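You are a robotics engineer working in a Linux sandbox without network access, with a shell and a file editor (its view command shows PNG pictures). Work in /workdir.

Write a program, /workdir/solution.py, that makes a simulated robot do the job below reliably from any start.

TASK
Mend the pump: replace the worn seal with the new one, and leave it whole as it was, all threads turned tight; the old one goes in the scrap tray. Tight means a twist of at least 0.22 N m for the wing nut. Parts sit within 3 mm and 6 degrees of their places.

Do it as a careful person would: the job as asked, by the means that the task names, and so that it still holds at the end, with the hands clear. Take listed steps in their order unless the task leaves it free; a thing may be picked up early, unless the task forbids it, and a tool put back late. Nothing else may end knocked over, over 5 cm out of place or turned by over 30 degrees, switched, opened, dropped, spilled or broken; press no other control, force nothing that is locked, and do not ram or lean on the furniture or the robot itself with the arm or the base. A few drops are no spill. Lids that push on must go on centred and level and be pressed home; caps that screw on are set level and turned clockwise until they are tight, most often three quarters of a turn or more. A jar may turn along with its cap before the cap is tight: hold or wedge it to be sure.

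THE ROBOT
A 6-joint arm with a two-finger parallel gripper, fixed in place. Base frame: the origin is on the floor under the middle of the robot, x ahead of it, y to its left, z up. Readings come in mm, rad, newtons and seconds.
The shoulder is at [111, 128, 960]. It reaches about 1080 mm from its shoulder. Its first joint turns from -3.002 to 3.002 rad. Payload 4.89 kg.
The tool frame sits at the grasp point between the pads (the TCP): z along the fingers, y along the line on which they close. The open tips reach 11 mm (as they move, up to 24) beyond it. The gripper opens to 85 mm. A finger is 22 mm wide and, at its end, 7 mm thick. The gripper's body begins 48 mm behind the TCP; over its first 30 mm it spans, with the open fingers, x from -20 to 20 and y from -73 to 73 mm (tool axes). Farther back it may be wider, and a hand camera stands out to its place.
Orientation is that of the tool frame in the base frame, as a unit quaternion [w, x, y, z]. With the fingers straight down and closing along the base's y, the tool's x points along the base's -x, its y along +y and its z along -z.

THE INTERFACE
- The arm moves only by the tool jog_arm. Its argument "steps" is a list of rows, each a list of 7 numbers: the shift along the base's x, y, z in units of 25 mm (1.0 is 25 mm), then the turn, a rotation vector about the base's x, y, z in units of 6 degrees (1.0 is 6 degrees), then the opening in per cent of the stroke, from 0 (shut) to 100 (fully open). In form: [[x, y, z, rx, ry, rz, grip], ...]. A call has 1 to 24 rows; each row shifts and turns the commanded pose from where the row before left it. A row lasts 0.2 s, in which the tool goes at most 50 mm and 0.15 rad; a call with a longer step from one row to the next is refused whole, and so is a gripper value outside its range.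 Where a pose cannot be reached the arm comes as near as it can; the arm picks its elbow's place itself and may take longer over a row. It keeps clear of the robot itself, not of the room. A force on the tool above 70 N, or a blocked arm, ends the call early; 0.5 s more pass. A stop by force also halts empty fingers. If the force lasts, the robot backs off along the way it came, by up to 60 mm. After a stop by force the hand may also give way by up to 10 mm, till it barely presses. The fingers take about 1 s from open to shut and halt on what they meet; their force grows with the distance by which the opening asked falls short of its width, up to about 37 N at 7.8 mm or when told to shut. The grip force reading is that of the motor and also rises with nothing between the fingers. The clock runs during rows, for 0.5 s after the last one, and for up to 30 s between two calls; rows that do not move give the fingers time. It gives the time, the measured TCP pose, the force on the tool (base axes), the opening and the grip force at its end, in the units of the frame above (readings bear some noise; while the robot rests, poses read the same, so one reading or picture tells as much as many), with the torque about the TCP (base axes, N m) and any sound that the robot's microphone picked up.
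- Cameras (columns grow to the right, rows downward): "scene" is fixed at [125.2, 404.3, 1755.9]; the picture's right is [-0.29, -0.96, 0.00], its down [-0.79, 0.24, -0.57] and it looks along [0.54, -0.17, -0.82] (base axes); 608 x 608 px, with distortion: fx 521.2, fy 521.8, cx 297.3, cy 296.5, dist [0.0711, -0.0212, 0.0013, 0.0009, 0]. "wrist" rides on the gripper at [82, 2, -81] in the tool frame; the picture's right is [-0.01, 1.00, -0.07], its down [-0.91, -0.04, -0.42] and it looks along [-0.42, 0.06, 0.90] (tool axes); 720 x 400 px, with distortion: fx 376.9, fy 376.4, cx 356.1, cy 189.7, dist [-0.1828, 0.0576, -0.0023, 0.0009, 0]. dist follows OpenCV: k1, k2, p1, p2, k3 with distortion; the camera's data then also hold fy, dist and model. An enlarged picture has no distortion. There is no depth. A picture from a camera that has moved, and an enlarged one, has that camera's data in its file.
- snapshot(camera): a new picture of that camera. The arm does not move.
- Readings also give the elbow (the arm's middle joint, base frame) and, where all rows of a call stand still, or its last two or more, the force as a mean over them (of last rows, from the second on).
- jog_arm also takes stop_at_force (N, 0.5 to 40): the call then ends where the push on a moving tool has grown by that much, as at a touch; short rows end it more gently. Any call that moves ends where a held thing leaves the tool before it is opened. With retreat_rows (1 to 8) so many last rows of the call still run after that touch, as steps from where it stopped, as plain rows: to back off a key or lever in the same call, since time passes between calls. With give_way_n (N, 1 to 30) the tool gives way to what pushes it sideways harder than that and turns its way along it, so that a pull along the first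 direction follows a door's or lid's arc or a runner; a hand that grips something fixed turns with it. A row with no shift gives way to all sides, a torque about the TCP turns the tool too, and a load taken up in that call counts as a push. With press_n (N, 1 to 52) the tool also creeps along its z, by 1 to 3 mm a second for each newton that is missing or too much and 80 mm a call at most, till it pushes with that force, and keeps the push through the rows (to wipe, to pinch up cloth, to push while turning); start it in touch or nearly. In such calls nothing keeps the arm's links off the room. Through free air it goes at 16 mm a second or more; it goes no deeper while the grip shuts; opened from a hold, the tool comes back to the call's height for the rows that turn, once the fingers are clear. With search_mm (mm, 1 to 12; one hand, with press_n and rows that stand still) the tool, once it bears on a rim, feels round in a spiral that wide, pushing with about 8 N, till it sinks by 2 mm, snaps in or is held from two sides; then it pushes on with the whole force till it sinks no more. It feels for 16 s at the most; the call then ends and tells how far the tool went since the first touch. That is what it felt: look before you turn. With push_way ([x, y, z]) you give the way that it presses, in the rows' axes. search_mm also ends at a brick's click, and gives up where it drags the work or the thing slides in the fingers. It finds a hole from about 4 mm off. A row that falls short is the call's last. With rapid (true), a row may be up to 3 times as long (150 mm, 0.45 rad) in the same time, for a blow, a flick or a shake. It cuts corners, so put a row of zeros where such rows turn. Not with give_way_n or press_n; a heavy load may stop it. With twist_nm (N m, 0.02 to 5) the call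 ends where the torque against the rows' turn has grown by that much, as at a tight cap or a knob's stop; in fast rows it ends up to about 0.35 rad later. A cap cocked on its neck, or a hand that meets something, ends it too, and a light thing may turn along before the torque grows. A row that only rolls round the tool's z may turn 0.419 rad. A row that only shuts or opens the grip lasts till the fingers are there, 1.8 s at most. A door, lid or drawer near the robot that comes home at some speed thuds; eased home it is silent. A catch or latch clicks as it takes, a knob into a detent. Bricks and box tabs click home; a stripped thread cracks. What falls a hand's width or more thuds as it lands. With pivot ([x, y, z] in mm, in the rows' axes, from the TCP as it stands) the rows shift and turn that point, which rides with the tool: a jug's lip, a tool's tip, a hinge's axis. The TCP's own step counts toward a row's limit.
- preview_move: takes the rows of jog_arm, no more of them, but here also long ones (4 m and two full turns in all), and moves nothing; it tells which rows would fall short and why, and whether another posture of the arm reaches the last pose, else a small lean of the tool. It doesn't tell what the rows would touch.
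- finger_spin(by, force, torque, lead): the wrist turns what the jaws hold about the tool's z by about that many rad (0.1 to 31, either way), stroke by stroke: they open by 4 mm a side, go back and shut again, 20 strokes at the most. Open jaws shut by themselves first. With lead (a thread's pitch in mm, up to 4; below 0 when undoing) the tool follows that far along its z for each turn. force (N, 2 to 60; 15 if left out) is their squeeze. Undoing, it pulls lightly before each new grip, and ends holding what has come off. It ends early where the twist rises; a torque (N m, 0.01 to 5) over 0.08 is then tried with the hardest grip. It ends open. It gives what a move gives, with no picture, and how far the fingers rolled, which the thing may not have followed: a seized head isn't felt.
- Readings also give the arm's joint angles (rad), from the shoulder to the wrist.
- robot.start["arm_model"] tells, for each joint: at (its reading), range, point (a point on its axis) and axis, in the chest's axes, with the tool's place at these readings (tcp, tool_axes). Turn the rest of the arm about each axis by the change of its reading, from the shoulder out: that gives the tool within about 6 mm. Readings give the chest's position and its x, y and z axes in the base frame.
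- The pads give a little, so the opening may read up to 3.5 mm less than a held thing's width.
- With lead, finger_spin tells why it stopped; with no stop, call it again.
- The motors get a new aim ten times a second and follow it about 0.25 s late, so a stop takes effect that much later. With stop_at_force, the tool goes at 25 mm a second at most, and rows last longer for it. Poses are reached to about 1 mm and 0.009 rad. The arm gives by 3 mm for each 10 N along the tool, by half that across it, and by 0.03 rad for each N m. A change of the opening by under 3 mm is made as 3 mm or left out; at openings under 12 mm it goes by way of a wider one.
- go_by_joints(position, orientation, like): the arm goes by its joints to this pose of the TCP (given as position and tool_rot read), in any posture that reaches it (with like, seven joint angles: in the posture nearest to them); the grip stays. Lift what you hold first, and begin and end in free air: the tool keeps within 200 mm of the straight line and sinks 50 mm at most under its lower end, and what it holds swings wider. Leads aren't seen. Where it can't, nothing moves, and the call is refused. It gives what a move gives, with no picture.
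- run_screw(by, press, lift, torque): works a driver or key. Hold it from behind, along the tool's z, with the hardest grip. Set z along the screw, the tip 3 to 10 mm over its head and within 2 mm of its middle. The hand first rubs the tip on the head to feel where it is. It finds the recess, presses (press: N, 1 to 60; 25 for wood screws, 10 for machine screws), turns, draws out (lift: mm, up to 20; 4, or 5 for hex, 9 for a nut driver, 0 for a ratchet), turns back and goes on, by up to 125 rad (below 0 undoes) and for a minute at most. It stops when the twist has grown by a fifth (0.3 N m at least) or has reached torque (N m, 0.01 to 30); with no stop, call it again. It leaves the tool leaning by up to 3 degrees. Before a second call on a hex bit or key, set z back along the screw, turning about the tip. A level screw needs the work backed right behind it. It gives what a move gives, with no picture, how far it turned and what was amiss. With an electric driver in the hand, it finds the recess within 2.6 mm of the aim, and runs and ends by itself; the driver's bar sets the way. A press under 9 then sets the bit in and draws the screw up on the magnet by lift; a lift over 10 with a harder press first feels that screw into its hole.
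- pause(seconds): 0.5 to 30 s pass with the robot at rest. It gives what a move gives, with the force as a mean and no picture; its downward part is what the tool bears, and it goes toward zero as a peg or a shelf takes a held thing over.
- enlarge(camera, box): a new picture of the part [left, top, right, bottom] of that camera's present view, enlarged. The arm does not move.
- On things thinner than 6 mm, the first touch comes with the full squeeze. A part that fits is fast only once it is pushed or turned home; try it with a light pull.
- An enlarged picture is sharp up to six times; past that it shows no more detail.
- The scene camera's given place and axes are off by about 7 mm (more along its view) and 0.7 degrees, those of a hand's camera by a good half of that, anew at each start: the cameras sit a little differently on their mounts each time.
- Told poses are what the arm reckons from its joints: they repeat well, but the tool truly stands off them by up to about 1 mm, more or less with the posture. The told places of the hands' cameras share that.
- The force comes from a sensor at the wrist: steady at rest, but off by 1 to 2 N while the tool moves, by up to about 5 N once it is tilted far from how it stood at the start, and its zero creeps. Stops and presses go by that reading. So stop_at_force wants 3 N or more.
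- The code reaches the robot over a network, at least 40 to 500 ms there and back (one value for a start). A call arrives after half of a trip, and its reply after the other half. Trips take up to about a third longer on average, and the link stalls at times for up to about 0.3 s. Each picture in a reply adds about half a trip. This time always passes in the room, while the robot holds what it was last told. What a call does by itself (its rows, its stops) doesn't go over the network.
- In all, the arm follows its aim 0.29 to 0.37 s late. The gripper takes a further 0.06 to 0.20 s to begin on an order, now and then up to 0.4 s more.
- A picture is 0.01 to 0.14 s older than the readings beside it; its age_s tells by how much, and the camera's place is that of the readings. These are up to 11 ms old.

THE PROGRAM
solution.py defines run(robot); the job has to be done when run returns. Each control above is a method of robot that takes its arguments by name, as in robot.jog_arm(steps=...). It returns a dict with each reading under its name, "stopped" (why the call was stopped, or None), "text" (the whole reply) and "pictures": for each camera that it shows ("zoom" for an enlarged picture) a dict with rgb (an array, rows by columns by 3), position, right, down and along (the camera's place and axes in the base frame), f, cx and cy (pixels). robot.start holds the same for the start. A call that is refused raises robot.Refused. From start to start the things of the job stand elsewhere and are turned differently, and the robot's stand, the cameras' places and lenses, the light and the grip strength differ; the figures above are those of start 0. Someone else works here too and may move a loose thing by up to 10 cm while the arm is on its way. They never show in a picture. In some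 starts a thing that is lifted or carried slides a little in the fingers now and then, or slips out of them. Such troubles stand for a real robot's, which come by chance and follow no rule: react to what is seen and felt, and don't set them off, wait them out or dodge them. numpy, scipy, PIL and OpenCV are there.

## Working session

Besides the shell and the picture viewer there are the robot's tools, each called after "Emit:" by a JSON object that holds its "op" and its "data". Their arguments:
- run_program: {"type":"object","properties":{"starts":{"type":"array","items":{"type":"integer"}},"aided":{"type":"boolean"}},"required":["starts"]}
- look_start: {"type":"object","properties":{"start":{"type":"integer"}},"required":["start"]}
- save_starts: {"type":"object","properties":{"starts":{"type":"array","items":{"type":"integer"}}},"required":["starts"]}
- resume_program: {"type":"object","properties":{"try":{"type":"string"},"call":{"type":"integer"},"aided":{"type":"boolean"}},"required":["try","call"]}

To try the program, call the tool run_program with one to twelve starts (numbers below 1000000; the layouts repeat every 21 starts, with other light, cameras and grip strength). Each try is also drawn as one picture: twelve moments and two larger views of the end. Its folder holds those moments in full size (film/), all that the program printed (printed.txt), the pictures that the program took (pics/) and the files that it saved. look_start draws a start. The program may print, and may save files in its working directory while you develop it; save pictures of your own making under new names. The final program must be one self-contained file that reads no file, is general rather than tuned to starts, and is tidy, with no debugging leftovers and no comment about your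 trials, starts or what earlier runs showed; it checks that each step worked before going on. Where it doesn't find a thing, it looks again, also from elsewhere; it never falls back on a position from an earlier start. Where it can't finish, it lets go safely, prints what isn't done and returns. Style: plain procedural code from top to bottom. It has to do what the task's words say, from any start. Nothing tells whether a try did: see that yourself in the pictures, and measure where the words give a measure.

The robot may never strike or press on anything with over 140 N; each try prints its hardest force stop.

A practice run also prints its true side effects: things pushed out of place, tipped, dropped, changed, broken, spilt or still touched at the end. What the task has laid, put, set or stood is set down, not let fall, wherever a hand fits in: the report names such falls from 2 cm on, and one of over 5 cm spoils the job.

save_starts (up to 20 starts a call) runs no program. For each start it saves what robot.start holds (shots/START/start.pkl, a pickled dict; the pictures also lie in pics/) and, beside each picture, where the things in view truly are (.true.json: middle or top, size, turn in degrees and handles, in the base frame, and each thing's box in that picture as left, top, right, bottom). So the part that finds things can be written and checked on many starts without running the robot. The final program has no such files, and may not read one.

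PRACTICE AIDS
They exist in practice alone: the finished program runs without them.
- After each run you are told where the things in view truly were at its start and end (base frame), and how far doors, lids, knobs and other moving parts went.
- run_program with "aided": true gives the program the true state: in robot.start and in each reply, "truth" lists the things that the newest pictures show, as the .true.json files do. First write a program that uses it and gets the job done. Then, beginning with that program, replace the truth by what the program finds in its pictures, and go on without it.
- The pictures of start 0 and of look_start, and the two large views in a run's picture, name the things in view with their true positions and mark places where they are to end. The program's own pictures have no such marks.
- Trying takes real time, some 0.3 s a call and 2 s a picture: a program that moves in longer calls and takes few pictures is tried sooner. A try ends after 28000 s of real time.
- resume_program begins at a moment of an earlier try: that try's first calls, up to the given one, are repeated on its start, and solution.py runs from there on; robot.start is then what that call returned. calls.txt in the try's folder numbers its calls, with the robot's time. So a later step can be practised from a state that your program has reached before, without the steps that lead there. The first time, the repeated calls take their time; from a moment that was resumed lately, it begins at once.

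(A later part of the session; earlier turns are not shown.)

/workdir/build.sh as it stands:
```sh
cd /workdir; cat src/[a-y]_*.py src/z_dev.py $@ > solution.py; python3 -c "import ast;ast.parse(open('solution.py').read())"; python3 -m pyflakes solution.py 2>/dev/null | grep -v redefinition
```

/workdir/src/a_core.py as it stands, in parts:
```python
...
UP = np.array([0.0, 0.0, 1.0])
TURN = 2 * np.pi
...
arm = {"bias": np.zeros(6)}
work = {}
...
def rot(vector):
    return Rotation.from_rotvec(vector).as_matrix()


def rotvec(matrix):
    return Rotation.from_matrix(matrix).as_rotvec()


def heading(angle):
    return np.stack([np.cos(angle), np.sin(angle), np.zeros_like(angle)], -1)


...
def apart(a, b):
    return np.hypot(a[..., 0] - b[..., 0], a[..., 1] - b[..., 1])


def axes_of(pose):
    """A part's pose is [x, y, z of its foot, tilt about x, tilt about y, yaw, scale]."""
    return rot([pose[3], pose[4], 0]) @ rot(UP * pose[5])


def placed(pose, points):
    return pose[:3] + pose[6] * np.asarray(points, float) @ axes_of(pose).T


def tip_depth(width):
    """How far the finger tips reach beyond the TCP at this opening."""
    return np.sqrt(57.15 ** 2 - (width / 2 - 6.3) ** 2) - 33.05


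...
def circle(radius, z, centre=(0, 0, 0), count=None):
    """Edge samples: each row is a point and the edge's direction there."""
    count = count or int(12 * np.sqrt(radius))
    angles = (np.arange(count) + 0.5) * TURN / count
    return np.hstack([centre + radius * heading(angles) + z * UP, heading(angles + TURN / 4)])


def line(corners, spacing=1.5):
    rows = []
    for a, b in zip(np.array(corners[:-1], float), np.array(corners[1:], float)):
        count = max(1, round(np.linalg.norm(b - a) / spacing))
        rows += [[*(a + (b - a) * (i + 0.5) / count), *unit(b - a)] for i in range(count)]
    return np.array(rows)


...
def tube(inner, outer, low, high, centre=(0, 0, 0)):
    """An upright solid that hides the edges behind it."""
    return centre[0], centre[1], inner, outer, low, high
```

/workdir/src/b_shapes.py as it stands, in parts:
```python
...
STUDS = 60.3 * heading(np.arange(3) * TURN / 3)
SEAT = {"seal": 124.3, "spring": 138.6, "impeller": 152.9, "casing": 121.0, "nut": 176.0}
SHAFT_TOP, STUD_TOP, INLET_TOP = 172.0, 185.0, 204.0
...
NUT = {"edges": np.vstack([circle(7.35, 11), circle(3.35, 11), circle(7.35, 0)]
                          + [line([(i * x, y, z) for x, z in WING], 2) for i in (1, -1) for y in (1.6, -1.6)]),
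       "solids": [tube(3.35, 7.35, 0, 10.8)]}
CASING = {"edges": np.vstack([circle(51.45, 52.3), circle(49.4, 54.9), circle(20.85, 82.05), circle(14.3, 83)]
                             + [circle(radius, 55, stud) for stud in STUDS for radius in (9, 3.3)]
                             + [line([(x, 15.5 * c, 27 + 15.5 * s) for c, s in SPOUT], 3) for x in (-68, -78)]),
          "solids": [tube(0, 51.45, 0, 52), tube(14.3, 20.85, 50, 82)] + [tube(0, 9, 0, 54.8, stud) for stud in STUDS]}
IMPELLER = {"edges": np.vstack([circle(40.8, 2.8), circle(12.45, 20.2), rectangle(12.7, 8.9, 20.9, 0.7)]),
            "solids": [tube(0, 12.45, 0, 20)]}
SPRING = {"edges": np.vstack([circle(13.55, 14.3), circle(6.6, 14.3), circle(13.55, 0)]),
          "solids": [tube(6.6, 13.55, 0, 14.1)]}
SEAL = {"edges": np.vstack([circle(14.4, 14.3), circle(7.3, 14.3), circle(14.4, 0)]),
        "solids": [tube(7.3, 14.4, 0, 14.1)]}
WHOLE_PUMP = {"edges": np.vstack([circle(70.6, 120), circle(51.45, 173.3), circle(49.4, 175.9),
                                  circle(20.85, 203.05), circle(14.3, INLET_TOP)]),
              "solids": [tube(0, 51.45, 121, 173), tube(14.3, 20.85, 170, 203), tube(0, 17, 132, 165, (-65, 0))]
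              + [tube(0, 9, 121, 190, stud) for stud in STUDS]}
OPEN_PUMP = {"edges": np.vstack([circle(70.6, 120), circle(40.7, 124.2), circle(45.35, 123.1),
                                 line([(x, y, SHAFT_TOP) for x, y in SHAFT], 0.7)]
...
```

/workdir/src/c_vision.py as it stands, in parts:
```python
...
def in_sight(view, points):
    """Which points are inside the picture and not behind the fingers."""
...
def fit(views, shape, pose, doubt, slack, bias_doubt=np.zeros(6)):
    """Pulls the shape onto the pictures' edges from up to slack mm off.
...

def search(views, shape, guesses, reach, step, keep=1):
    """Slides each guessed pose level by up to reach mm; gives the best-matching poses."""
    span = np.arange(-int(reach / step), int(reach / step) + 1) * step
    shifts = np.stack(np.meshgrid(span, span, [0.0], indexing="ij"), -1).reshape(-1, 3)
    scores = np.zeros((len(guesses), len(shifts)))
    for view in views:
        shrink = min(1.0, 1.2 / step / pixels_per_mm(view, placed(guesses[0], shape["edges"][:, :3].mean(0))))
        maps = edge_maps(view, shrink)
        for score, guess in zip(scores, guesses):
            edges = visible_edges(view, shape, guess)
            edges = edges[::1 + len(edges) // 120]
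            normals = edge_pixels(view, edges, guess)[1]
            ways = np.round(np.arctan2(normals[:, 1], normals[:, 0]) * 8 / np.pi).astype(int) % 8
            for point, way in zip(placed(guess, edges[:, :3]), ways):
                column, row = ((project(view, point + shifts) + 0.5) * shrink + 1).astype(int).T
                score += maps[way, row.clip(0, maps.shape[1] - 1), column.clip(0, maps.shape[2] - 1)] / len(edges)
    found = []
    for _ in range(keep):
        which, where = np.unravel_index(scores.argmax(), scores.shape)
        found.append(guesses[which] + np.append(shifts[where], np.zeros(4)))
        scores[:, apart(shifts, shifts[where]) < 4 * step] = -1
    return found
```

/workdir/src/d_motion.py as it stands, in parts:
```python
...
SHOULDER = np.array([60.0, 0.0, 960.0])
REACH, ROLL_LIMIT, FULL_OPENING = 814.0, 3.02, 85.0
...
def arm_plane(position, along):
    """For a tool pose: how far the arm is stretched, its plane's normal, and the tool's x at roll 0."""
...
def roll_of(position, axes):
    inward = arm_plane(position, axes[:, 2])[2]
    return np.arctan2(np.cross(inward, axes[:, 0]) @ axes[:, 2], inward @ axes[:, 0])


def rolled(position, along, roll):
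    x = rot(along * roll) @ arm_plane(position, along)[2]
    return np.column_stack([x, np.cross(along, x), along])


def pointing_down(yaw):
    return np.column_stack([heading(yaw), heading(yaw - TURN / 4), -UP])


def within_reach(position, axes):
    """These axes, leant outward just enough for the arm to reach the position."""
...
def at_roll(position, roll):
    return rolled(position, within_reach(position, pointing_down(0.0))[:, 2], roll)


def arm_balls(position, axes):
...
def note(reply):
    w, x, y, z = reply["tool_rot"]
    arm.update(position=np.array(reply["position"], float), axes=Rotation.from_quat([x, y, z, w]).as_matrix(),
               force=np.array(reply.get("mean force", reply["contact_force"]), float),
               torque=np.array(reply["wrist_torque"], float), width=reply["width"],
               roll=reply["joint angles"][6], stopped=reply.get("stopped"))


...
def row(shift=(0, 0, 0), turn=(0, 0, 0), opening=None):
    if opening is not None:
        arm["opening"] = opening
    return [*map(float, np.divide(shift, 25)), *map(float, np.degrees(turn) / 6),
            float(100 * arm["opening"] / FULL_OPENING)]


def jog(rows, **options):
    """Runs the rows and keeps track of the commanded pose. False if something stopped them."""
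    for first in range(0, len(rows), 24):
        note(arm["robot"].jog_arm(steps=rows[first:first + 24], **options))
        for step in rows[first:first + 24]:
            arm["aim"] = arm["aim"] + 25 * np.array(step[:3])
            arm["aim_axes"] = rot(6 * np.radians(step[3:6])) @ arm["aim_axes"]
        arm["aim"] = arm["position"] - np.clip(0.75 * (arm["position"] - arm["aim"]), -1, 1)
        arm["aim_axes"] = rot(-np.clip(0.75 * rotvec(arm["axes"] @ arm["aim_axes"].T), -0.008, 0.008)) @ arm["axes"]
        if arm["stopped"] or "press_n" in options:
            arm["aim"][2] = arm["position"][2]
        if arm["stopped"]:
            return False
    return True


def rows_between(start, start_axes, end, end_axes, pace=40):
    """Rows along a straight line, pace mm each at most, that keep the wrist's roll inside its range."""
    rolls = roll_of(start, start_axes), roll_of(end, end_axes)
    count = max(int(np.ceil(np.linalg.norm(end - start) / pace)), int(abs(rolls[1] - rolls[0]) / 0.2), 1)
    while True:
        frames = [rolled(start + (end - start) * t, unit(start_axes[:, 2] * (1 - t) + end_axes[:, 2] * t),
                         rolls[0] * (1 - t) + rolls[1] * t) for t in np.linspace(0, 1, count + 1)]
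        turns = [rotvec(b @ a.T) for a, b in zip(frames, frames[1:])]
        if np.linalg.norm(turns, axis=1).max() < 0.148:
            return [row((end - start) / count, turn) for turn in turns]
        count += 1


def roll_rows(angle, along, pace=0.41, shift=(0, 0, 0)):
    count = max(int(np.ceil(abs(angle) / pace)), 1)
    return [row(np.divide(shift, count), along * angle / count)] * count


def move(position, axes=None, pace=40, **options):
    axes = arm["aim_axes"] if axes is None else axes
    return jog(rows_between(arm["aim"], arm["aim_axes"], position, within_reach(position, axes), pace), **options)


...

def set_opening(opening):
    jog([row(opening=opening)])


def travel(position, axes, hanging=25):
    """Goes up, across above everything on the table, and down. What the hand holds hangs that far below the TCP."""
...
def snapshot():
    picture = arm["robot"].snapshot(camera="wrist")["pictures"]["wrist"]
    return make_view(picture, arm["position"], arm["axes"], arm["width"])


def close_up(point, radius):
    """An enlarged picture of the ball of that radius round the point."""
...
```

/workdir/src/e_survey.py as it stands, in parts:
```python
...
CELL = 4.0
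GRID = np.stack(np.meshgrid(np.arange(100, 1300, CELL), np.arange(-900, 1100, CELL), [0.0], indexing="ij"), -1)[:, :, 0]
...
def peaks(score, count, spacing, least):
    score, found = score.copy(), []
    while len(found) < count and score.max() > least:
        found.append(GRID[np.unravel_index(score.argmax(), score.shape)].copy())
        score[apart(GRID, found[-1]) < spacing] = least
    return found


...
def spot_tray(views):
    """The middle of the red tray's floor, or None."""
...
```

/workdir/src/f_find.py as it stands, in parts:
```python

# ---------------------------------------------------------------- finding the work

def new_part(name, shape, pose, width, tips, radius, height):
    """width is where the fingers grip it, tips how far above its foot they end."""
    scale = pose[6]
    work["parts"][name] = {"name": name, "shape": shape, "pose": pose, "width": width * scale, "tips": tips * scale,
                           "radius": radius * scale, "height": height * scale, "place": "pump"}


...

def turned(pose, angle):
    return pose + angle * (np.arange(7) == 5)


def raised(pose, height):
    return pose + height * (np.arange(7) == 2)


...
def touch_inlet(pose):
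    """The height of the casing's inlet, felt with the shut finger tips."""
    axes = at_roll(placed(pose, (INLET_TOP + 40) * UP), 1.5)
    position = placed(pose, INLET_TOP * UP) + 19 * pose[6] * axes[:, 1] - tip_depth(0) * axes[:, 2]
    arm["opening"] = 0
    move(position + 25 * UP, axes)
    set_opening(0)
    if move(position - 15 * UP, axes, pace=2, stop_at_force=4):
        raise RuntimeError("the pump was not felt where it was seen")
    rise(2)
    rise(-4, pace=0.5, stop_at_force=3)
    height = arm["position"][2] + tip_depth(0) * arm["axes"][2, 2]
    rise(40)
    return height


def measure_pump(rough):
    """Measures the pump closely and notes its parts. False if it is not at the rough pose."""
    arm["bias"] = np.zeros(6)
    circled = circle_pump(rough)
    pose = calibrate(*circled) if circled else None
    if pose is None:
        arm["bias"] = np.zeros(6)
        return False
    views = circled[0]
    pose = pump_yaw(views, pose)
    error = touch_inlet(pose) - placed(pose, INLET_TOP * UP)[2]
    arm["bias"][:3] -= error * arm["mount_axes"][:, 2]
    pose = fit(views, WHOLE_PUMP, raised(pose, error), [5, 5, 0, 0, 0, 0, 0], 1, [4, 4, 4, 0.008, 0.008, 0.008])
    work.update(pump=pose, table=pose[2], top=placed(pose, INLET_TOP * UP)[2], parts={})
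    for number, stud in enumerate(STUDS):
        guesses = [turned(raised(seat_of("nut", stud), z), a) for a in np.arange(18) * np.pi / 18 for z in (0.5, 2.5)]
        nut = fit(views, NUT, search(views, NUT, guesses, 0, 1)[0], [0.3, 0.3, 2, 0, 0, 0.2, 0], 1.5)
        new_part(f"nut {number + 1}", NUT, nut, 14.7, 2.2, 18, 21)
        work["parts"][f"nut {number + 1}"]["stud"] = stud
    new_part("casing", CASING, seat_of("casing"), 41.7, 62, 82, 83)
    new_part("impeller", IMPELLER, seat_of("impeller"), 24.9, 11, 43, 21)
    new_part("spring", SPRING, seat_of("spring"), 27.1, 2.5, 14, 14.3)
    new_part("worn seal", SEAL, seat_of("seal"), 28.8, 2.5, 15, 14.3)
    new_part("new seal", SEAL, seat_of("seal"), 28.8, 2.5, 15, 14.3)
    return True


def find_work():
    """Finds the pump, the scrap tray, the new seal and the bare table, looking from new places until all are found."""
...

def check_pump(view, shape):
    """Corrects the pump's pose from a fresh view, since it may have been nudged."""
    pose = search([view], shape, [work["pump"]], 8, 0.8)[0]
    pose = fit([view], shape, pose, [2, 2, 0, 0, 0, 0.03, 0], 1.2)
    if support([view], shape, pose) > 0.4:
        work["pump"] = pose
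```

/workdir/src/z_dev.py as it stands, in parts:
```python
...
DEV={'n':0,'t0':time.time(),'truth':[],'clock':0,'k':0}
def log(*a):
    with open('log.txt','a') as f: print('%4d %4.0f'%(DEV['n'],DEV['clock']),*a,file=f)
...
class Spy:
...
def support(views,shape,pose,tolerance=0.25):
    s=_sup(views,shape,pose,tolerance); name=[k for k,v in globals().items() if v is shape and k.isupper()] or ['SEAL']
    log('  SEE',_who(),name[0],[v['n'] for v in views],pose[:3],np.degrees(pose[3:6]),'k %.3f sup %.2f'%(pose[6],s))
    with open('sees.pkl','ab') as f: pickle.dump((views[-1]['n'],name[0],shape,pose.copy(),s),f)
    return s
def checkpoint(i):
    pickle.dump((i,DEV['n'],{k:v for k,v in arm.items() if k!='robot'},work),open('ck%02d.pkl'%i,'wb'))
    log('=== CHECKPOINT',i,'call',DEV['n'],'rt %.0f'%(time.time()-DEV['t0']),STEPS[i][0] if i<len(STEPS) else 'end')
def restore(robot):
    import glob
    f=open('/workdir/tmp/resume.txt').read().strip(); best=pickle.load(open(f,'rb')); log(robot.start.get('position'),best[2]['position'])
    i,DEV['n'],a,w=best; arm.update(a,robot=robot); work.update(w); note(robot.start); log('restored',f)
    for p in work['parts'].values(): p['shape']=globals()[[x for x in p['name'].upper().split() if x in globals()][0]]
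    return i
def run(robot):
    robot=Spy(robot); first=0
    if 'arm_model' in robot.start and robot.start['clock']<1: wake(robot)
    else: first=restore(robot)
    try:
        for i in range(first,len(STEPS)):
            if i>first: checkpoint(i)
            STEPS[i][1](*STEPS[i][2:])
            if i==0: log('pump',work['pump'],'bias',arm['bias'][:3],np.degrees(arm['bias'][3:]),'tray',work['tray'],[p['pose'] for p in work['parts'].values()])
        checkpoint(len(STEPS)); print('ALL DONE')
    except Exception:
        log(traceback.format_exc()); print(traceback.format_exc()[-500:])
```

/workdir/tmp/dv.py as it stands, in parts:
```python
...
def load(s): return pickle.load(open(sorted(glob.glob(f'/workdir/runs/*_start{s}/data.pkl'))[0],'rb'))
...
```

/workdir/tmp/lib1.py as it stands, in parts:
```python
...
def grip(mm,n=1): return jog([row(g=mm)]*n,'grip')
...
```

```bash
cd /workdir && cp -r src tmp/src_v1 && python3 - <<'E'
import re
def sub(f,a,b,n=1):
    s=open(f).read(); assert s.count(a)>=1,(f,a); open(f,'w').write(s.replace(a,b) if n==0 else s.replace(a,b,n))
# shapes
f='src/b_shapes.py'
sub(f,'''"solids": [tube(3.35, 7.35, 0, 10.8)]}''','''"solids": [tube(3.35, 7.35, 0, 10.8)], "repeat": np.pi}''')
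sub(f,'''[tube(0, 9, 0, 54.8, stud) for stud in STUDS]}''','''[tube(0, 9, 0, 54.8, stud) for stud in STUDS],
          "repeat": TURN / 3}''')
sub(f,'''[tube(0, 12.45, 0, 20)]}''','''[tube(0, 12.45, 0, 20)], "repeat": np.pi}''')
sub(f,'''[tube(6.6, 13.55, 0, 14.1)]}''','''[tube(6.6, 13.55, 0, 14.1)], "repeat": 0}''')
sub(f,'''[tube(7.3, 14.4, 0, 14.1)]}''','''[tube(7.3, 14.4, 0, 14.1)], "repeat": 0}
BARE_STUD = {"edges": np.vstack([circle(9, 0), circle(3.3, 0), circle(2.65, 8.3)]), "solids": [tube(0, 3, 0, 8)]}''')
sub(f,'''OPEN_PUMP = {''','''CLOSED_PUMP = {"edges": np.vstack([WHOLE_PUMP["edges"]] + [circle(9, SEAT["nut"], stud) for stud in STUDS]),
               "solids": WHOLE_PUMP["solids"][:3] + [tube(0, r, 121, top, stud) for stud in STUDS
                                                     for r, top in ((9, 175.8), (7.35, 188))]}
OPEN_PUMP = {''')
sub(f,'''\nNUT = {''','''\n# A shape looks the same again after a turn by its "repeat"; rings have none.\nNUT = {''')
# search mask
f='src/c_vision.py'
sub(f,'''def search(views, shape, guesses, reach, step, keep=1):
    """Slides each guessed pose level by up to reach mm; gives the best-matching poses."""''','''def search(views, shape, guesses, reach, step, keep=1, allowed=None):
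    """Slides each guessed pose level by up to reach mm, to allowed places only; gives the best-matching poses."""''')
sub(f,'''    scores = np.zeros((len(guesses), len(shifts)))
''','''    if allowed:
        shifts = shifts[allowed(guesses[0][:3] + shifts) | ~shifts.any(1)]
    scores = np.zeros((len(guesses), len(shifts)))
''')
# motion
f='src/d_motion.py'
s=open(f).read()
a=s.index('def jog('); b=s.index('def rows_between')
s=s[:a]+'''def held_part():
    return next((part for part in work.get("parts", {}).values() if part["place"] == "hand"), None)


def jog(rows, **options):
    """Runs the rows, keeping track of the commanded pose and of the grip. False if something stopped them."""
    for first in range(0, len(rows), 24):
        note(arm["robot"].jog_arm(steps=rows[first:first + 24], **options))
        for step in rows[first:first + 24]:
            arm["aim"] = arm["aim"] + 25 * np.array(step[:3])
            arm["aim_axes"] = rot(6 * np.radians(step[3:6])) @ arm["aim_axes"]
        # The joints stick a little, so the next move makes up for only a part of a small error.
        arm["aim"] = arm["position"] - np.clip(0.75 * (arm["position"] - arm["aim"]), -1, 1)
        arm["aim_axes"] = rot(-np.clip(0.75 * rotvec(arm["axes"] @ arm["aim_axes"].T), -0.008, 0.008)) @ arm["axes"]
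        if arm["stopped"] or "press_n" in options:
            arm["aim"][2] = arm["position"][2]
        part = held_part()
        if part and arm["width"] < 1.5:
            part["place"], part["pose"][:2] = "lost", arm["position"][:2]
            raise RuntimeError(f"the {part['name']} slipped out of the fingers")
        if arm["stopped"]:
            return False
    return True


'''+s[b:]
a=s.index('def move('); b=s.index('def set_opening')
s=s[:a]+'''def reaches(position, axes, pace, **options):
    """Moves along a straight line. False if the tool met something on the way."""
    for _ in range(3):
        if jog(rows_between(arm["aim"], arm["aim_axes"], position, within_reach(position, axes), pace), **options):
            return True
        if "left the tool" not in arm["stopped"]:
            break
    return False


def move(position, axes=None, pace=40):
    if not reaches(position, arm["aim_axes"] if axes is None else axes, pace):
        raise RuntimeError(f"the arm was stopped ({arm['stopped']})")


def touches(position, axes, pace, force):
    """Feels its way toward the pose. True if it met that much force on the way."""
    return not reaches(position, axes, pace, stop_at_force=force)


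def rise(height, pace=40):
    move(arm["aim"] + height * UP, pace=pace)


def settle(position, axes, tolerance=0.35):
    """Moves there and corrects until the measured place is right."""
    for _ in range(3):
        move(position, axes)
        if apart(arm["position"], position) < tolerance and abs(arm["position"][2] - position[2]) < 2 * tolerance:
            break


'''+s[b:]
open(f,'w').write(s)
f='src/f_find.py'
sub(f,'''    if move(position - 15 * UP, axes, pace=2, stop_at_force=4):''','''    if not touches(position - 15 * UP, axes, 2, 4):''')
sub(f,'''    rise(-4, pace=0.5, stop_at_force=3)''','''    touches(arm["aim"] - 4 * UP, axes, 0.5, 3)''')
s=open(f).read()
a=s.index('def new_part'); b=s.index('def turned')
s=s[:a]+'''def new_part(name, kind, shape, width, tips, radius, height, pin=(0, 0, 0)):
    """width is where the fingers grip it, tips how far above its foot they end, pin its shaft or stud."""
    scale = work["pump"][6]
    part = {"name": name, "kind": kind, "shape": shape, "width": width * scale, "tips": tips * scale,
            "radius": radius * scale, "height": height * scale, "pin": np.array(pin, float), "place": "pump"}
    part["pose"] = seat_of(part)
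    work["parts"][name] = part
    return part


def seat_of(part):
    """The pose of a part that is home on the pump."""
    return np.append(placed(work["pump"], part["pin"] + SEAT[part["kind"]] * UP), work["pump"][3:])


def entry_of(part):
    """How far above its seat a part's foot meets the top of its shaft or stud."""
    return ((STUD_TOP if part["kind"] in ("casing", "nut") else SHAFT_TOP) - SEAT[part["kind"]]) * work["pump"][6]


'''+s[b:]
a=s.index('    for number, stud in enumerate(STUDS):'); b=s.index('    return True\n\n\ndef find_work')
s=s[:a]+'''    for name, stud in zip(NUTS, STUDS):
        nut = new_part(name, "nut", NUT, 14.7, 2.2, 18, 21, stud)
        guesses = [turned(raised(nut["pose"], z), a) for a in np.arange(18) * np.pi / 18 for z in (0.5, 2.5)]
        nut["pose"] = fit(views, NUT, search(views, NUT, guesses, 0, 1)[0], [0.3, 0.3, 2, 0, 0, 0.2, 0], 1.5)
    new_part("casing", "casing", CASING, 41.7, 62, 82, 83)
    new_part("impeller", "impeller", IMPELLER, 24.9, 11, 43, 21)
    new_part("spring", "spring", SPRING, 27.1, 2.5, 14, 14.3)
    new_part("worn seal", "seal", SEAL, 28.8, 2.5, 15, 14.3)
    new_part("new seal", "seal", SEAL, 28.8, 2.5, 15, 14.3)
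'''+s[b:]
s=s.replace('''# ---------------------------------------------------------------- finding the work
''','''# ---------------------------------------------------------------- finding the work

NUTS = ("first wing nut", "second wing nut", "third wing nut")

''')
a=s.index('def check_pump')
s=s[:a]+'''def look_round(place):
    """Yields wide views of a place, from above it and then from its sides."""
    for offset, roll in (((0, 0, 0), 0), ((0, -110, 0), -1.5), ((0, 110, 0), 1.5), ((90, 0, 0), 0), ((-70, 0, 0), 3)):
        position = np.append(place[:2], work["top"] + 70) + rolled(place[:3], -UP, 0) @ offset
        travel(position, at_roll(position, roll))
        yield snapshot()


def find_tray():
    """Finds the scrap tray afresh, until it is seen where it was expected."""
    for _ in range(3):
        expected = work["tray"]
        places = (spot_tray([view]) for view in look_round(expected))
        work["tray"] = next((place for place in places if place is not None), expected)
        if work["tray"] is not expected and apart(work["tray"], expected) < 15:
            return
    raise RuntimeError("the scrap tray was not found")


def pump_shape():
    return CLOSED_PUMP if work["parts"]["casing"]["place"] == "pump" else OPEN_PUMP


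def note_pump(pose):
    """Takes this as the pump's pose; the parts on it go along."""
    on_pump = [(part, part["pose"] - seat_of(part)) for part in work["parts"].values() if part["place"] == "pump"]
    work["pump"] = pose
    for part, offset in on_pump:
        part["pose"] = seat_of(part) + offset


def track_pump(reach):
    """Corrects the pump's pose from a new picture. False if the pump is not within reach mm of it."""
    view, shape = close_up(placed(work["pump"], 145 * UP), 85), pump_shape()
    pose = search([view], shape, [work["pump"]], reach, 0.8)[0]
    pose = search([view], shape, [turned(pose, a) for a in np.arange(-reach, reach + 0.1, 0.25) / 16], 0, 0.8)[0]
    pose = fit([view], shape, pose, [2, 2, 0, 0, 0, 0.03, 0], 1.2)
    if support([view], shape, pose) < 0.38:
        return False
    note_pump(pose)
    return True


def check_pump():
    work["pump lost"] = not track_pump(5)
    if work["pump lost"]:
        raise RuntimeError("the pump is not where it was")


def find_pump_again():
    for view in look_round(work["pump"]):
        before = work["pump"]
        note_pump(search([view], pump_shape(), [before], 130, 2)[0])
        if track_pump(16):
            work["pump lost"] = False
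            return
        note_pump(before)
    raise RuntimeError("the pump was not found again")
'''
open(f,'w').write(s)
E
cat > src/g_handle.py <<'E'


# ---------------------------------------------------------------- seeing parts

def picture_of(part, pose, margin):
    return close_up(pose[:3] + 0.6 * part["height"] * axes_of(pose)[:, 2], part["radius"] + margin)


def all_turns(shape, pose, count):
    """The pose at evenly spread turns, as far as they make the shape look different."""
    return [turned(pose, shape["repeat"] * (i / count - 0.5)) for i in range(count if shape["repeat"] else 1)]


def recognise(part, reach):
    """Looks for the part standing within reach mm of where it is thought to be, and corrects its pose."""
    shape, pose = part["shape"], part["pose"]
    views = [picture_of(part, pose, reach + 4)]
    if reach > 5:
        pose = search(views, shape, all_turns(shape, pose, 12), reach, 0.8)[0]
        pose = search(views, shape, all_turns(shape, pose, 48), 0.5, 0.5)[0]
    else:
        pose = search(views, shape, [pose], reach, 0.6)[0]
    pose = fit(views, shape, pose, [2, 2, 0, 0, 0, 0.2, 0], 1.3)
    if support(views, shape, pose) < 0.35:
        return False
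    part["pose"] = pose
    return True


def find_on_pump(part):
    """Looks for the part anywhere along its shaft or stud, and notes its pose."""
    shape, seat, entry = part["shape"], seat_of(part), entry_of(part)
    views = [picture_of(part, raised(seat, entry / 2), 4 + entry / 2)]
    poses = all_turns(shape, seat, 18) if shape is NUT else [seat]
    guesses = [raised(pose, height) for height in np.arange(-1, entry + 1) for pose in poses]
    pose = fit(views, shape, search(views, shape, guesses, 0, 0.8)[0], [0.05, 0.05, 2, 0, 0, 0.1, 0], 1.2)
    if support(views, shape, pose) < 0.4:
        return False
    part["pose"], part["place"] = pose, "pump"
    return True


def obstacles(but):
    """Upright cylinders (x, y, top, radius) round the pump and the parts on the table."""
    pump = work["pump"]
    pieces = [((0, 0, 121), 71), ((52, 0, 105), 36), ((0, 0, 176), 52), ((0, 0, INLET_TOP), 21), ((-65, 0, 166), 21)]
    pieces += [(stud + 199 * UP, 18) for stud in STUDS]
    found = [(*placed(pump, top), radius * pump[6]) for top, radius in pieces]
    found += [(*(part["pose"][:3] + part["height"] * UP), part["radius"]) for part in work["parts"].values()
              if part["place"] in ("table", "tray") and part is not but]
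    return np.array(found)


def could_lie_at(part, view, places):
    """Which places are on the table top and not hidden by other things in this view."""
    cells = np.clip(np.round((places - GRID[0, 0])[:, :2] / CELL).astype(int), 0, np.array(GRID.shape[:2]) - 1)
    possible = ndimage.binary_fill_holes(work["bare"])[tuple(cells.T)] | (apart(places, work["tray"]) < 60)
    possible &= in_sight(view, places)
    for x, y, top, radius in obstacles(part):
        for share in np.linspace(0, (top - work["table"]) / (view["eye"][2] - work["table"]), 8):
            possible &= apart(places + share * (view["eye"] - places), np.array([x, y])) > radius
    return possible


def shaft_axes():
    """Hand axes over the pump that keep the fingers between the studs and the wrist near mid-roll."""
    top = placed(work["pump"], INLET_TOP * UP)
    return min((pointing_down(work["pump"][5] + a) for a in (0, np.pi)), key=lambda axes: abs(roll_of(top, axes)))


def look_at_pump():
    arm["opening"] = 60
    travel(placed(work["pump"], INLET_TOP * UP) + 45 * UP, shaft_axes())
    check_pump()


def find_again(part):
    """Looks for a part that fell or was moved: on the pump if it was lost there, then on the table round about."""
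    last = np.array([*part["pose"][:2], work["table"], 0, 0, *part["pose"][5:]])
    if apart(last, seat_of(part)) < 12:
        look_at_pump()
        if find_on_pump(part):
            return
    arm["opening"] = FULL_OPENING
    for view in look_round(last):
        guesses = all_turns(part["shape"], last, 4)
        for pose in search([view], part["shape"], guesses, 220, 2, 3, lambda places: could_lie_at(part, view, places)):
            part["pose"] = pose
            if recognise(part, 10):
                part["place"] = "table"
                return
    part["pose"] = last
    raise RuntimeError(f"the {part['name']} was not found")


# ---------------------------------------------------------------- handling parts

def awkwardness(position, axes, part):
    """A cost for a hand pose by the table: infinite if it is out of reach or touches something."""
    stretch, normal, _ = arm_plane(position, axes[:, 2])
    roll = roll_of(position, axes)
    if stretch > REACH or abs(roll) > ROLL_LIMIT:
        return np.inf
    centres, radii = arm_balls(position, axes)
    things = obstacles(part)
    beside, over = apart(centres[:, None], things) - things[:, 3], centres[:, None, 2] - things[:, 2]
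    room = (np.hypot(beside.clip(0), over.clip(0)).min(1) - radii).min()
    room = min(room, (centres[:, 2] - radii - work["table"])[radii > 21].min())
    if room < 2:
        return np.inf
    inward = max(axes[:, 2] @ np.cross(UP, normal), 0)
    return 4 * max(25 - room, 0) + 5 * abs(roll) + 60 * np.arccos(min(-axes[2, 2], 1)) + 300 * inward


def hand_for(part, pose):
    """The hand pose that puts the held part at this pose."""
    offset, axes = part["hold"]
    hand = axes_of(pose) @ axes.T
    return pose[:3] - hand @ offset, hand


def pose_from(foot, axes, scale):
    lean = np.cross(UP, axes[:, 2])
    tilt = lean * np.arctan2(np.linalg.norm(lean), axes[2, 2]) / max(np.linalg.norm(lean), 1e-9)
    level = rot(-tilt) @ axes
    return np.array([*foot, *tilt[:2], np.arctan2(level[1, 0], level[0, 0]), scale])


def held_pose(part):
    offset, axes = part["hold"]
    return pose_from(arm["position"] + arm["axes"] @ offset, arm["axes"] @ axes, part["pose"][6])


def note_hold(part, pose):
    part["hold"] = (pose[:3] - arm["position"]) @ arm["axes"], arm["axes"].T @ axes_of(pose)
    part["place"] = "hand"


def gripping(part):
    return 0.7 * part["width"] < arm["width"] < part["width"] + 4


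def look_in_hand(part):
    """Measures how the part sits in the fingers, where it may have slid or swung. False if it cannot be made out."""
    pose, shape = held_pose(part), part["shape"]
    views = [picture_of(part, pose, 9)]
    if shape is SEAL:
        squash = min((arm["width"] + 0.5) / part["width"], 1)
        shape = dict(shape, edges=shape["edges"] * [1, squash, 1, 1, squash, 1])
    guesses = [turned(pose, yaw) for yaw in (np.arange(-5, 6) * 0.09 if shape is NUT else [0])]
    steady = fit(views, shape, search(views, shape, guesses, 1.2, 0.3)[0], [0.3, 0.3, 0.05, 0.01, 0.01, 0.1, 0], 0.8)
    pads = pose[:3] + (part["tips"] + 5) * axes_of(pose)[:, 2]
    swings = [rot(angle * arm["axes"][:, 1]) for angle in np.arange(-4, 5) * 0.07]
    guesses = [pose_from(pads + swing @ (pose[:3] - pads) - drop * UP, swing @ axes_of(pose), pose[6])
               for swing in swings for drop in (0, 3, 6)]
    slid = fit(views, shape, search(views, shape, guesses, 6, 0.6)[0], [1, 1, 2, 0.05, 0.05, 0.1, 0], 1.2)
    match, pose = max((support(views, shape, steady), steady), (support(views, shape, slid) - 0.12, slid),
                      key=lambda trial: trial[0])
    if match < 0.3:
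        return False
    note_hold(part, pose)
    return True


def require_square(part):
    """Makes sure that the part sits straight enough in the fingers to be fitted; a nut also has to turn true."""
    offset, axes = part["hold"]
    aside, tilt = (1.5, 0.06) if part["shape"] is NUT else (7, 0.16)
    if np.hypot(*offset[:2]) > aside + tilt * part["tips"] or np.hypot(*axes[:2, 2]) > tilt or not gripping(part):
        raise RuntimeError(f"the {part['name']} sits askew in the fingers")


def open_width(part):
    return part["width"] + (17 if part["shape"] is NUT else 14)


def release(part, place):
    part["place"] = place
    set_opening(open_width(part))


def grip_at(part, axes):
    """The hand pose with these axes that grips the part; a leaning hand keeps its lower corner as high."""
    lean = np.hypot(*axes[:2, 2])
    tips = part["pose"][:3] + (part["tips"] + 11 * abs(axes[2, 0])) * UP + 4 * lean * axes[:, 2] * [1, 1, 0]
    return tips - tip_depth(part["width"]) * axes[:, 2], axes


def grip_on_table(part):
    """The best hand pose for a part on the table: upright if that can be reached, else leaning."""
    yaws = part["pose"][5] + np.arange(0, TURN, np.pi if part["shape"]["repeat"] else TURN / 72)
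    for leans in ([0], np.arange(-1.15, 1.16, 0.05)):
        grips = [grip_at(part, pointing_down(yaw) @ rot([0, lean, 0])) for yaw in yaws for lean in leans]
        costs = [awkwardness(*grip, part) for grip in grips]
        if np.isfinite(min(costs)):
            return grips[int(np.argmin(costs))]
    raise RuntimeError(f"the {part['name']} cannot be reached")


def require_seen(part, seen):
    if not seen:
        part["place"] = "lost"
        raise RuntimeError(f"the {part['name']} is not where it was")


def grasp(part, axes):
    """Comes down round the part, looks at it once more and shuts the fingers, which centre it between them."""
    position = grip_at(part, axes)[0]
    arm["opening"] = open_width(part)
    move(position + (part["height"] - part["tips"] + 6) * UP, axes)
    if touches(position, axes, 5, 8):
        raise RuntimeError(f"the fingers met something beside the {part['name']}")
    require_seen(part, recognise(part, 3))
    settle(*grip_at(part, axes), 0.5)
    set_opening(0)
    require_seen(part, gripping(part))
    pose = part["pose"].copy()
    pose[:3] -= arm["axes"][:, 1] * ((pose[:3] - arm["position"]) @ arm["axes"][:, 1])
    if not part["shape"]["repeat"]:
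        pose[5] = np.arctan2(arm["axes"][1, 1], arm["axes"][0, 1]) + TURN / 4
    note_hold(part, pose)
    look_in_hand(part)


def pick_up(part):
    position, axes = grip_on_table(part)
    arm["opening"] = max(open_width(part), 45)
    travel(position + 50 * UP, axes)
    require_seen(part, recognise(part, 14))
    position, axes = grip_on_table(part)
    if np.linalg.norm(rotvec(axes @ arm["axes"].T)) > 0.7:
        travel(position + 50 * UP, axes)
    grasp(part, axes)
    rise(20, pace=10)


def free_spot(part):
    """A pose on the bare table for the held part, near the pump, with room for the part and the arm."""
    room = ndimage.distance_transform_edt(work["bare"]) * CELL
    room = np.minimum(room, apart(GRID, work["tray"]) - 80)
    for x, y, _, radius in obstacles(part):
        room = np.minimum(room, apart(GRID, np.array([x, y])) - radius)
    room -= part["radius"]
    cost = apart(GRID, work["pump"]) - 4 * np.minimum(room, 45)
    usable = (room > 22) & (apart(GRID, work["pump"]) > 140) & (np.abs(apart(GRID, SHOULDER) - 665) < 200)
    best = np.inf, None
    for place in peaks(np.where(usable, -cost, -1e4), 40, 28, -1e4):
        place_cost = cost[apart(GRID, place) < 1][0]
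        if place_cost > best[0]:
            break
        for yaw in np.arange(0, TURN, TURN / 24):
            pose = np.array([*place[:2], work["table"], 0, 0, yaw, part["pose"][6]])
            best = min(best, (place_cost + 2 * awkwardness(*hand_for(part, pose), part), pose), key=lambda b: b[0])
    if best[1] is None:
        raise RuntimeError(f"there is no room to put the {part['name']} down")
    return best[1]


def carry(part, pose):
    travel(*hand_for(part, pose), hanging=part["hold"][0][2])


def set_down(part, pose):
    """Stands the held part at this pose, feeling for the surface before letting go."""
    carry(part, raised(pose, 40))
    look_in_hand(part)
    if not (touches(*hand_for(part, raised(pose, 6)), 5, 6) or touches(*hand_for(part, raised(pose, -7)), 1.5, 4.5)):
        work["bare"] &= apart(GRID, pose) > 60
        raise RuntimeError(f"no surface was felt under the {part['name']}")
    if held_pose(part)[2] > pose[2] + 10:
        work["bare"] &= apart(GRID, pose) > 60
        raise RuntimeError(f"something is in the way of the {part['name']}")
    part["pose"] = np.array([*held_pose(part)[:2], pose[2], 0, 0, *held_pose(part)[5:]])
    release(part, "table")
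    rise(35, pace=20)


def park(part):
    set_down(part, free_spot(part))
E
cat > src/h_job.py <<'E'


# ---------------------------------------------------------------- parts on the shaft

NUDGES = [np.zeros(3)] * 2 + [radius * heading(i * TURN / count) for radius, count in ((0.6, 4), (1.1, 6), (1.8, 8))
                              for i in range(count)]


def lift_off(part):
    """Draws a part straight up off the shaft or the studs."""
    look_at_pump()
    require_seen(part, find_on_pump(part))
    grasp(part, shaft_axes())
    rise(seat_of(part)[2] + entry_of(part) + 12 - part["pose"][2], pace=5)


def hold_over(part, goal):
    """Carries the part to above its goal on the pump, and checks both the grip and the pump there."""
    require_square(part)
    carry(part, raised(goal(part), entry_of(part) + 28))
    if not look_in_hand(part):
        raise RuntimeError(f"the {part['name']} cannot be made out in the fingers")
    require_square(part)
    if part["shape"] is not CASING:
        check_pump()


def lower_over(part, goal, sink, force):
    """Lowers the held part over its shaft or stud, trying beside the aim until it sinks that far past the top."""
    entry = entry_of(part)
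    touches(*hand_for(part, raised(goal, entry + 3)), 5, force)
    for nudge in NUDGES:
        excess = held_pose(part)[2] - goal[2] - entry
        if arm["stopped"] and excess > 12:
            break
        if arm["stopped"]:
            if excess > 0.8:
                note_hold(part, raised(held_pose(part), -excess))
            rise(goal[2] + entry + 4 - held_pose(part)[2], pace=4)
            look_in_hand(part)
            require_square(part)
        aim = goal + np.append(nudge, np.zeros(4))
        settle(*hand_for(part, raised(aim, entry + 2)))
        if not touches(*hand_for(part, raised(aim, -6)), 1.5, force):
            break
        if held_pose(part)[2] < goal[2] + entry - sink:
            return
    work["pump lost"] = True
    raise RuntimeError(f"the {part['name']} does not go on")


def shaft_goal(part):
    """The part's seat; a ring is turned so that the fingers pass between the studs."""
    seat = seat_of(part)
    if not part["shape"]["repeat"]:
        seat[5] = pose_from(UP, shaft_axes() @ part["hold"][1], 1)[5]
    return seat


def press_seal(seal):
    """Presses the seal home with the finger tips on either side of the shaft."""
    top, opening = seat_of(seal)[:3] + seal["height"] * UP, 16 * seal["pose"][6]
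    rise(seal["height"] + 8, pace=10)
    set_opening(opening)
    settle(np.append(top[:2], arm["aim"][2]), shaft_axes(), 0.5)
    touches(top + (tip_depth(opening) - 3) * UP, shaft_axes(), 2, 6)
    for force in (25, 50, 50):
        jog([row()] * 10, press_n=force)
        gap = arm["position"][2] - tip_depth(opening) - top[2]
        if force == 50 and gap < 1:
            break
    rise(25, pace=5)
    if abs(gap) > 2:
        raise RuntimeError("the new seal does not go home")


def put_on_shaft(part):
    hold_over(part, shaft_goal)
    goal = shaft_goal(part)
    lower_over(part, goal, 1.2 if part["shape"] is SEAL else 4, 6)
    for force in (12, 18, 23):
        if held_pose(part)[2] > goal[2] + 1.2:
            touches(*hand_for(part, raised(goal, -9)), 1.5, force)
    part["pose"] = raised(goal, held_pose(part)[2] - goal[2])
    release(part, "pump")
    if part["shape"] is SEAL:
        press_seal(part)
    rise(40)
    look_at_pump()
    require_seen(part, find_on_pump(part))
    if part["pose"][2] > seat_of(part)[2] + 2.2:
        raise RuntimeError(f"the {part['name']} is not down on its seat")


# ---------------------------------------------------------------- the wing nuts

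PITCH = 1.0
# The nuts are turned to this twist, safely above the 0.22 N m asked.
TIGHT = 0.33


def nut_grip(nut, roll):
    """The hand pose on a nut's hub at this roll of the wrist."""
    hub = nut["pose"][:3] + 6 * UP
    along = at_roll(hub + 26 * UP, 0)[:, 2]
    position = hub - (tip_depth(nut["width"]) + nut["tips"] - 6 + 6 * np.hypot(*along[:2])) * along
    return position, rolled(position, along, roll)


def note_rest():
    """Notes what the force sensor reads while the hand touches nothing."""
    arm["rest"] = arm["force"][2], arm["torque"][2]


def grip_hub(nut, roll):
    note_rest()
    move(*nut_grip(nut, roll), pace=10)
    set_opening(0)


def take_new_grip(nut, roll):
    """Lets the nut go, rolls the wrist above its wings and comes down round it again."""
    above = arm["aim"] + 25 * UP
    axes = at_roll(above, arm["roll"])
    jog([row(opening=open_width(nut))] + rows_between(arm["aim"], arm["aim_axes"], above, axes)
        + roll_rows(roll - arm["roll"], axes[:, 2]))
    grip_hub(nut, roll)


def turn_nut(nut, roll, pace=0.41, **options):
    """Rolls the wrist to there, following the thread. False if the twist stopped it."""
    start = arm["roll"]
    free = jog(roll_rows(roll - start, arm["aim_axes"][:, 2], pace, PITCH * (start - roll) / TURN * UP), **options)
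    nut["pose"][2] -= PITCH * (arm["roll"] - start) / (2 * ROLL_LIMIT)
    nut["pose"][5] = np.arctan2(arm["axes"][1, 0], arm["axes"][0, 0])
    require_seen(nut, arm["width"] > 0.7 * nut["width"])
    return free


def comes_off():
    """A light pull tells a free nut from one that is on its thread."""
    start = arm["position"][2]
    jog([row((4 + 0.3 * max(arm["force"][2] - arm["rest"][0], 0)) * UP), row(), row()])
    return arm["force"][2] - arm["rest"][0] > -2.5 and arm["position"][2] - start > 1.5


def unscrew(nut):
    position, axes = nut_grip(nut, 0)
    wings = heading(nut["pose"][5]) @ axes
    roll = min(np.arctan2(wings[1], wings[0]) % np.pi, ROLL_LIMIT)
    arm["opening"] = open_width(nut)
    travel(position + 50 * UP, at_roll(position + 50 * UP, roll))
    check_pump()
    grip_hub(nut, roll)
    for _ in range(12):
        turn_nut(nut, -ROLL_LIMIT)
        if nut["pose"][2] > seat_of(nut)[2] + 4.5 and comes_off():
            nut["hold"] = np.array([0, 0, tip_depth(nut["width"]) + nut["tips"]]), np.diag([1.0, -1, -1])
            nut["place"] = "hand"
            rise(12, pace=4)
            look_in_hand(nut)
            return
        take_new_grip(nut, ROLL_LIMIT)
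    raise RuntimeError(f"the {nut['name']} does not come off")


def stud_goal(nut):
    """The nut's seat, with the wrist wound back for a full clockwise stroke."""
    seat = seat_of(nut)
    return pose_from(seat[:3], at_roll(seat[:3] + 38 * UP, 0.04 - ROLL_LIMIT) @ nut["hold"][1], seat[6])


def start_thread(nut):
    """Sets the held nut on its stud and turns it under a light push until a pull shows that it has caught."""
    for _ in range(3):
        hold_over(nut, stud_goal)
        goal = stud_goal(nut)
        views = [close_up(goal[:3], 18)]
        stud = fit(views, BARE_STUD, search(views, BARE_STUD, [seat_of(nut)], 2, 0.4)[0], [1, 1, 0, 0, 0, 0, 0], 0.7)
        if support(views, BARE_STUD, stud) > 0.5:
            goal[:2] = stud[:2]
        note_rest()
        lower_over(nut, goal, 1, 4.5)
        jog(roll_rows(ROLL_LIMIT - arm["roll"], arm["aim_axes"][:, 2], 0.26), press_n=7)
        nut["pose"] = raised(goal, held_pose(nut)[2] - goal[2])
        if not comes_off():
            nut["place"] = "pump"
            return
        rise(10, pace=5)
    raise RuntimeError(f"the {nut['name']} does not catch its thread")


def tighten(nut):
    """Runs the nut down stroke by stroke, then turns on in small steps until the twist is enough."""
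    for _ in range(12):
        take_new_grip(nut, -ROLL_LIMIT)
        while arm["roll"] < ROLL_LIMIT - 0.1:
            if arm["torque"][2] - arm["rest"][1] > 0.15:
                turn_nut(nut, arm["roll"] + 0.08, 0.04)
            elif turn_nut(nut, ROLL_LIMIT, 0.41 if nut["pose"][2] > seat_of(nut)[2] + 2 else 0.13, twist_nm=0.22):
                break
            jog([row(), row()])
            if arm["torque"][2] - arm["rest"][1] > TIGHT:
                return
    raise RuntimeError(f"the {nut['name']} does not get tight")


def screw_on(nut):
    start_thread(nut)
    tighten(nut)
    release(nut, "pump")
    rise(45)
    check_pump()
    require_seen(nut, find_on_pump(nut))
    if nut["pose"][2] > seat_of(nut)[2] + 2.2:
        raise RuntimeError(f"the {nut['name']} jams above its seat")


# ---------------------------------------------------------------- the job

def take(part):
    """Gets the part into the hand from wherever it is."""
    if part["place"] == "lost":
        find_again(part)
    if part["place"] != "pump":
        pick_up(part)
    elif part["shape"] is NUT:
        unscrew(part)
    else:
        lift_off(part)


def set_aside(name):
    take(work["parts"][name])
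    park(work["parts"][name])


def bring_near(name):
    """Moves a part that only a leaning hand can reach to where an upright hand can take it."""
    part = work["parts"][name]
    if part["place"] == "lost" or grip_on_table(part)[1][2, 2] > -0.9999:
        set_aside(name)


def scrap(name):
    part = work["parts"][name]
    if part["place"] != "tray":
        take(part)
        find_tray()
        poses = [np.array([*work["tray"], 0, 0, yaw, part["pose"][6]]) for yaw in np.arange(0, TURN, TURN / 24)]
        set_down(part, min(poses, key=lambda pose: awkwardness(*hand_for(part, pose), part)))
    find_tray()
    part["pose"][:3] = work["tray"]
    require_seen(part, recognise(part, 32))
    part["place"] = "tray"


def mount(name):
    part = work["parts"][name]
    take(part)
    if part["shape"] is NUT:
        screw_on(part)
    else:
        put_on_shaft(part)


STEPS = [("find the pump, the scrap tray and the new seal", find_work),
         ("bring the new seal within reach", bring_near, "new seal")]
STEPS += [(f"take off the {name}", set_aside, name) for name in (*NUTS, "casing", "impeller", "spring")]
STEPS += [("put the worn seal in the scrap tray", scrap, "worn seal")]
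STEPS += [(f"fit the {name}", mount, name) for name in ("new seal", "spring", "impeller", "casing")]
STEPS += [(f"fit and tighten the {name}", mount, name) for name in reversed(NUTS)]
STEPS += [("make sure that the worn seal is still in the scrap tray", scrap, "worn seal")]


def clear_hand():
    """Sets down what the hand holds, lets go and goes up above everything."""
    part = held_part()
    if part:
        rise(65, pace=5)
        park(part)
    elif arm["opening"] == 0:
        set_opening(min(arm["width"] + 17, FULL_OPENING))
    if arm["aim"][2] < work.get("top", 0) + 40:
        rise(work["top"] + 45 - arm["aim"][2], pace=20)


def attempt(label, step, *arguments):
    """Tries a step a few times, each time afresh from where things then are. True once it has worked."""
    for again in range(5):
        try:
            if again:
                clear_hand()
            if work.get("pump lost"):
                find_pump_again()
            step(*arguments)
            return True
        except (RuntimeError, arm["robot"].Refused) as trouble:
            print(f"While trying to {label}: {trouble}.")
    return False


def run(robot):
    work.clear()
    wake(robot)
    left = list(STEPS)
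    while left and attempt(*left[0]):
        left.pop(0)
    work["pump lost"] = False
    attempt("get the hand clear", clear_hand)
    print("Not done: " + "; ".join(step[0] for step in left) + "." if left else "The pump is mended.")
E
python3 - <<'E'
s=open('/workdir/src/z_dev.py').read()
a=s.index('def restore')
s=s[:a]+'''def restore(robot):
    f=open('/workdir/tmp/resume.txt').read().strip(); best=pickle.load(open(f,'rb'))
    i,DEV['n'],a,w=best; arm.update(a,robot=robot); work.update(w); note(robot.start); log('restored',f)
    for p in work['parts'].values(): p['shape']=globals()[p['kind'].upper()]
    return i
def tr(part,near=None):
    key={'nut':'wing nut','seal':part['name']}.get(part['kind'],part['kind']); near=part['pose'] if near is None else near
    c=[t for t in DEV['truth'] if key in t['name'] and 'goal' not in t['name'] and 'centre' in t]
    if not c: return None
    t=min(c,key=lambda t:apart(np.array(t['centre']),near)); return (t['centre'],t.get('yaw'),t.get('tilt'),t.get('foot_top_z',[0])[0])
_lih=look_in_hand
def look_in_hand(part):
    r=_lih(part); o,a=part['hold']; log('  HOLD',part['name'],r,o,np.degrees(a[:2,2]),'est',held_pose(part)[:3],'true',tr(part,held_pose(part))); return r
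_touch=touches
def touches(p,a,pace,force):
    r=_touch(p,a,pace,force); h=held_part()
    if h and apart(p,seat_of(h))<15: log('  SINK',h['name'],r,force,(held_pose(h)-seat_of(h))[:3],'entry %.1f'%entry_of(h))
    return r
_fop=find_on_pump
def find_on_pump(part):
    r=_fop(part); log('  ONPUMP',part['name'],r,(part['pose']-seat_of(part))[:3],tr(part)); return r
_tight=tighten
def tighten(nut):
    _tight(nut); log('  TIGHT',nut['name'],'%.2f'%(arm['torque'][2]-arm['rest'][1]),'est %.1f'%(nut['pose'][2]-seat_of(nut)[2]))
    if DEV.get('curve') and nut['name']==NUTS[0]:
        while arm['roll']<2.9 and arm['torque'][2]<0.9:
            jog(roll_rows(0.1, arm["aim_axes"][:, 2], 0.05)+[row(),row()])
_print=print
def print(*a,**k):
    if not k: log('!!!',*a)
    _print(*a,**k)
_attempt=attempt
def attempt(label,*a):
    i=[s[0] for s in STEPS].index(label) if label in [s[0] for s in STEPS] else len(STEPS)
    if i<DEV.get('first',0): return True
    if i>DEV.get('first',0): checkpoint(i)
    if i==1: log('pump',work['pump'],'bias',arm['bias'][:3],np.degrees(arm['bias'][3:]),'tray',work['tray'])
    return _attempt(label,*a)
_wake=wake
def wake(robot):
    if 'arm_model' in robot.start and robot.start['clock']<1: _wake(robot)
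    else: DEV['first']=restore(robot)
_run=run
def run(robot):
    try: _run(Spy(robot))
    except Exception:
        print(traceback.format_exc()[-700:])
'''
open('/workdir/src/z_dev.py','w').write(s)
E
echo "DEV['curve']=1" > tmp/x_curve.py; sh build.sh tmp/x_curve.py; wc -l src/*.py
```

```text
   79 src/a_core.py
   38 src/b_shapes.py
  181 src/c_vision.py
  187 src/d_motion.py
  107 src/e_survey.py
  199 src/f_find.py
  279 src/g_handle.py
  311 src/h_job.py
   81 src/z_dev.py
 1462 total
```

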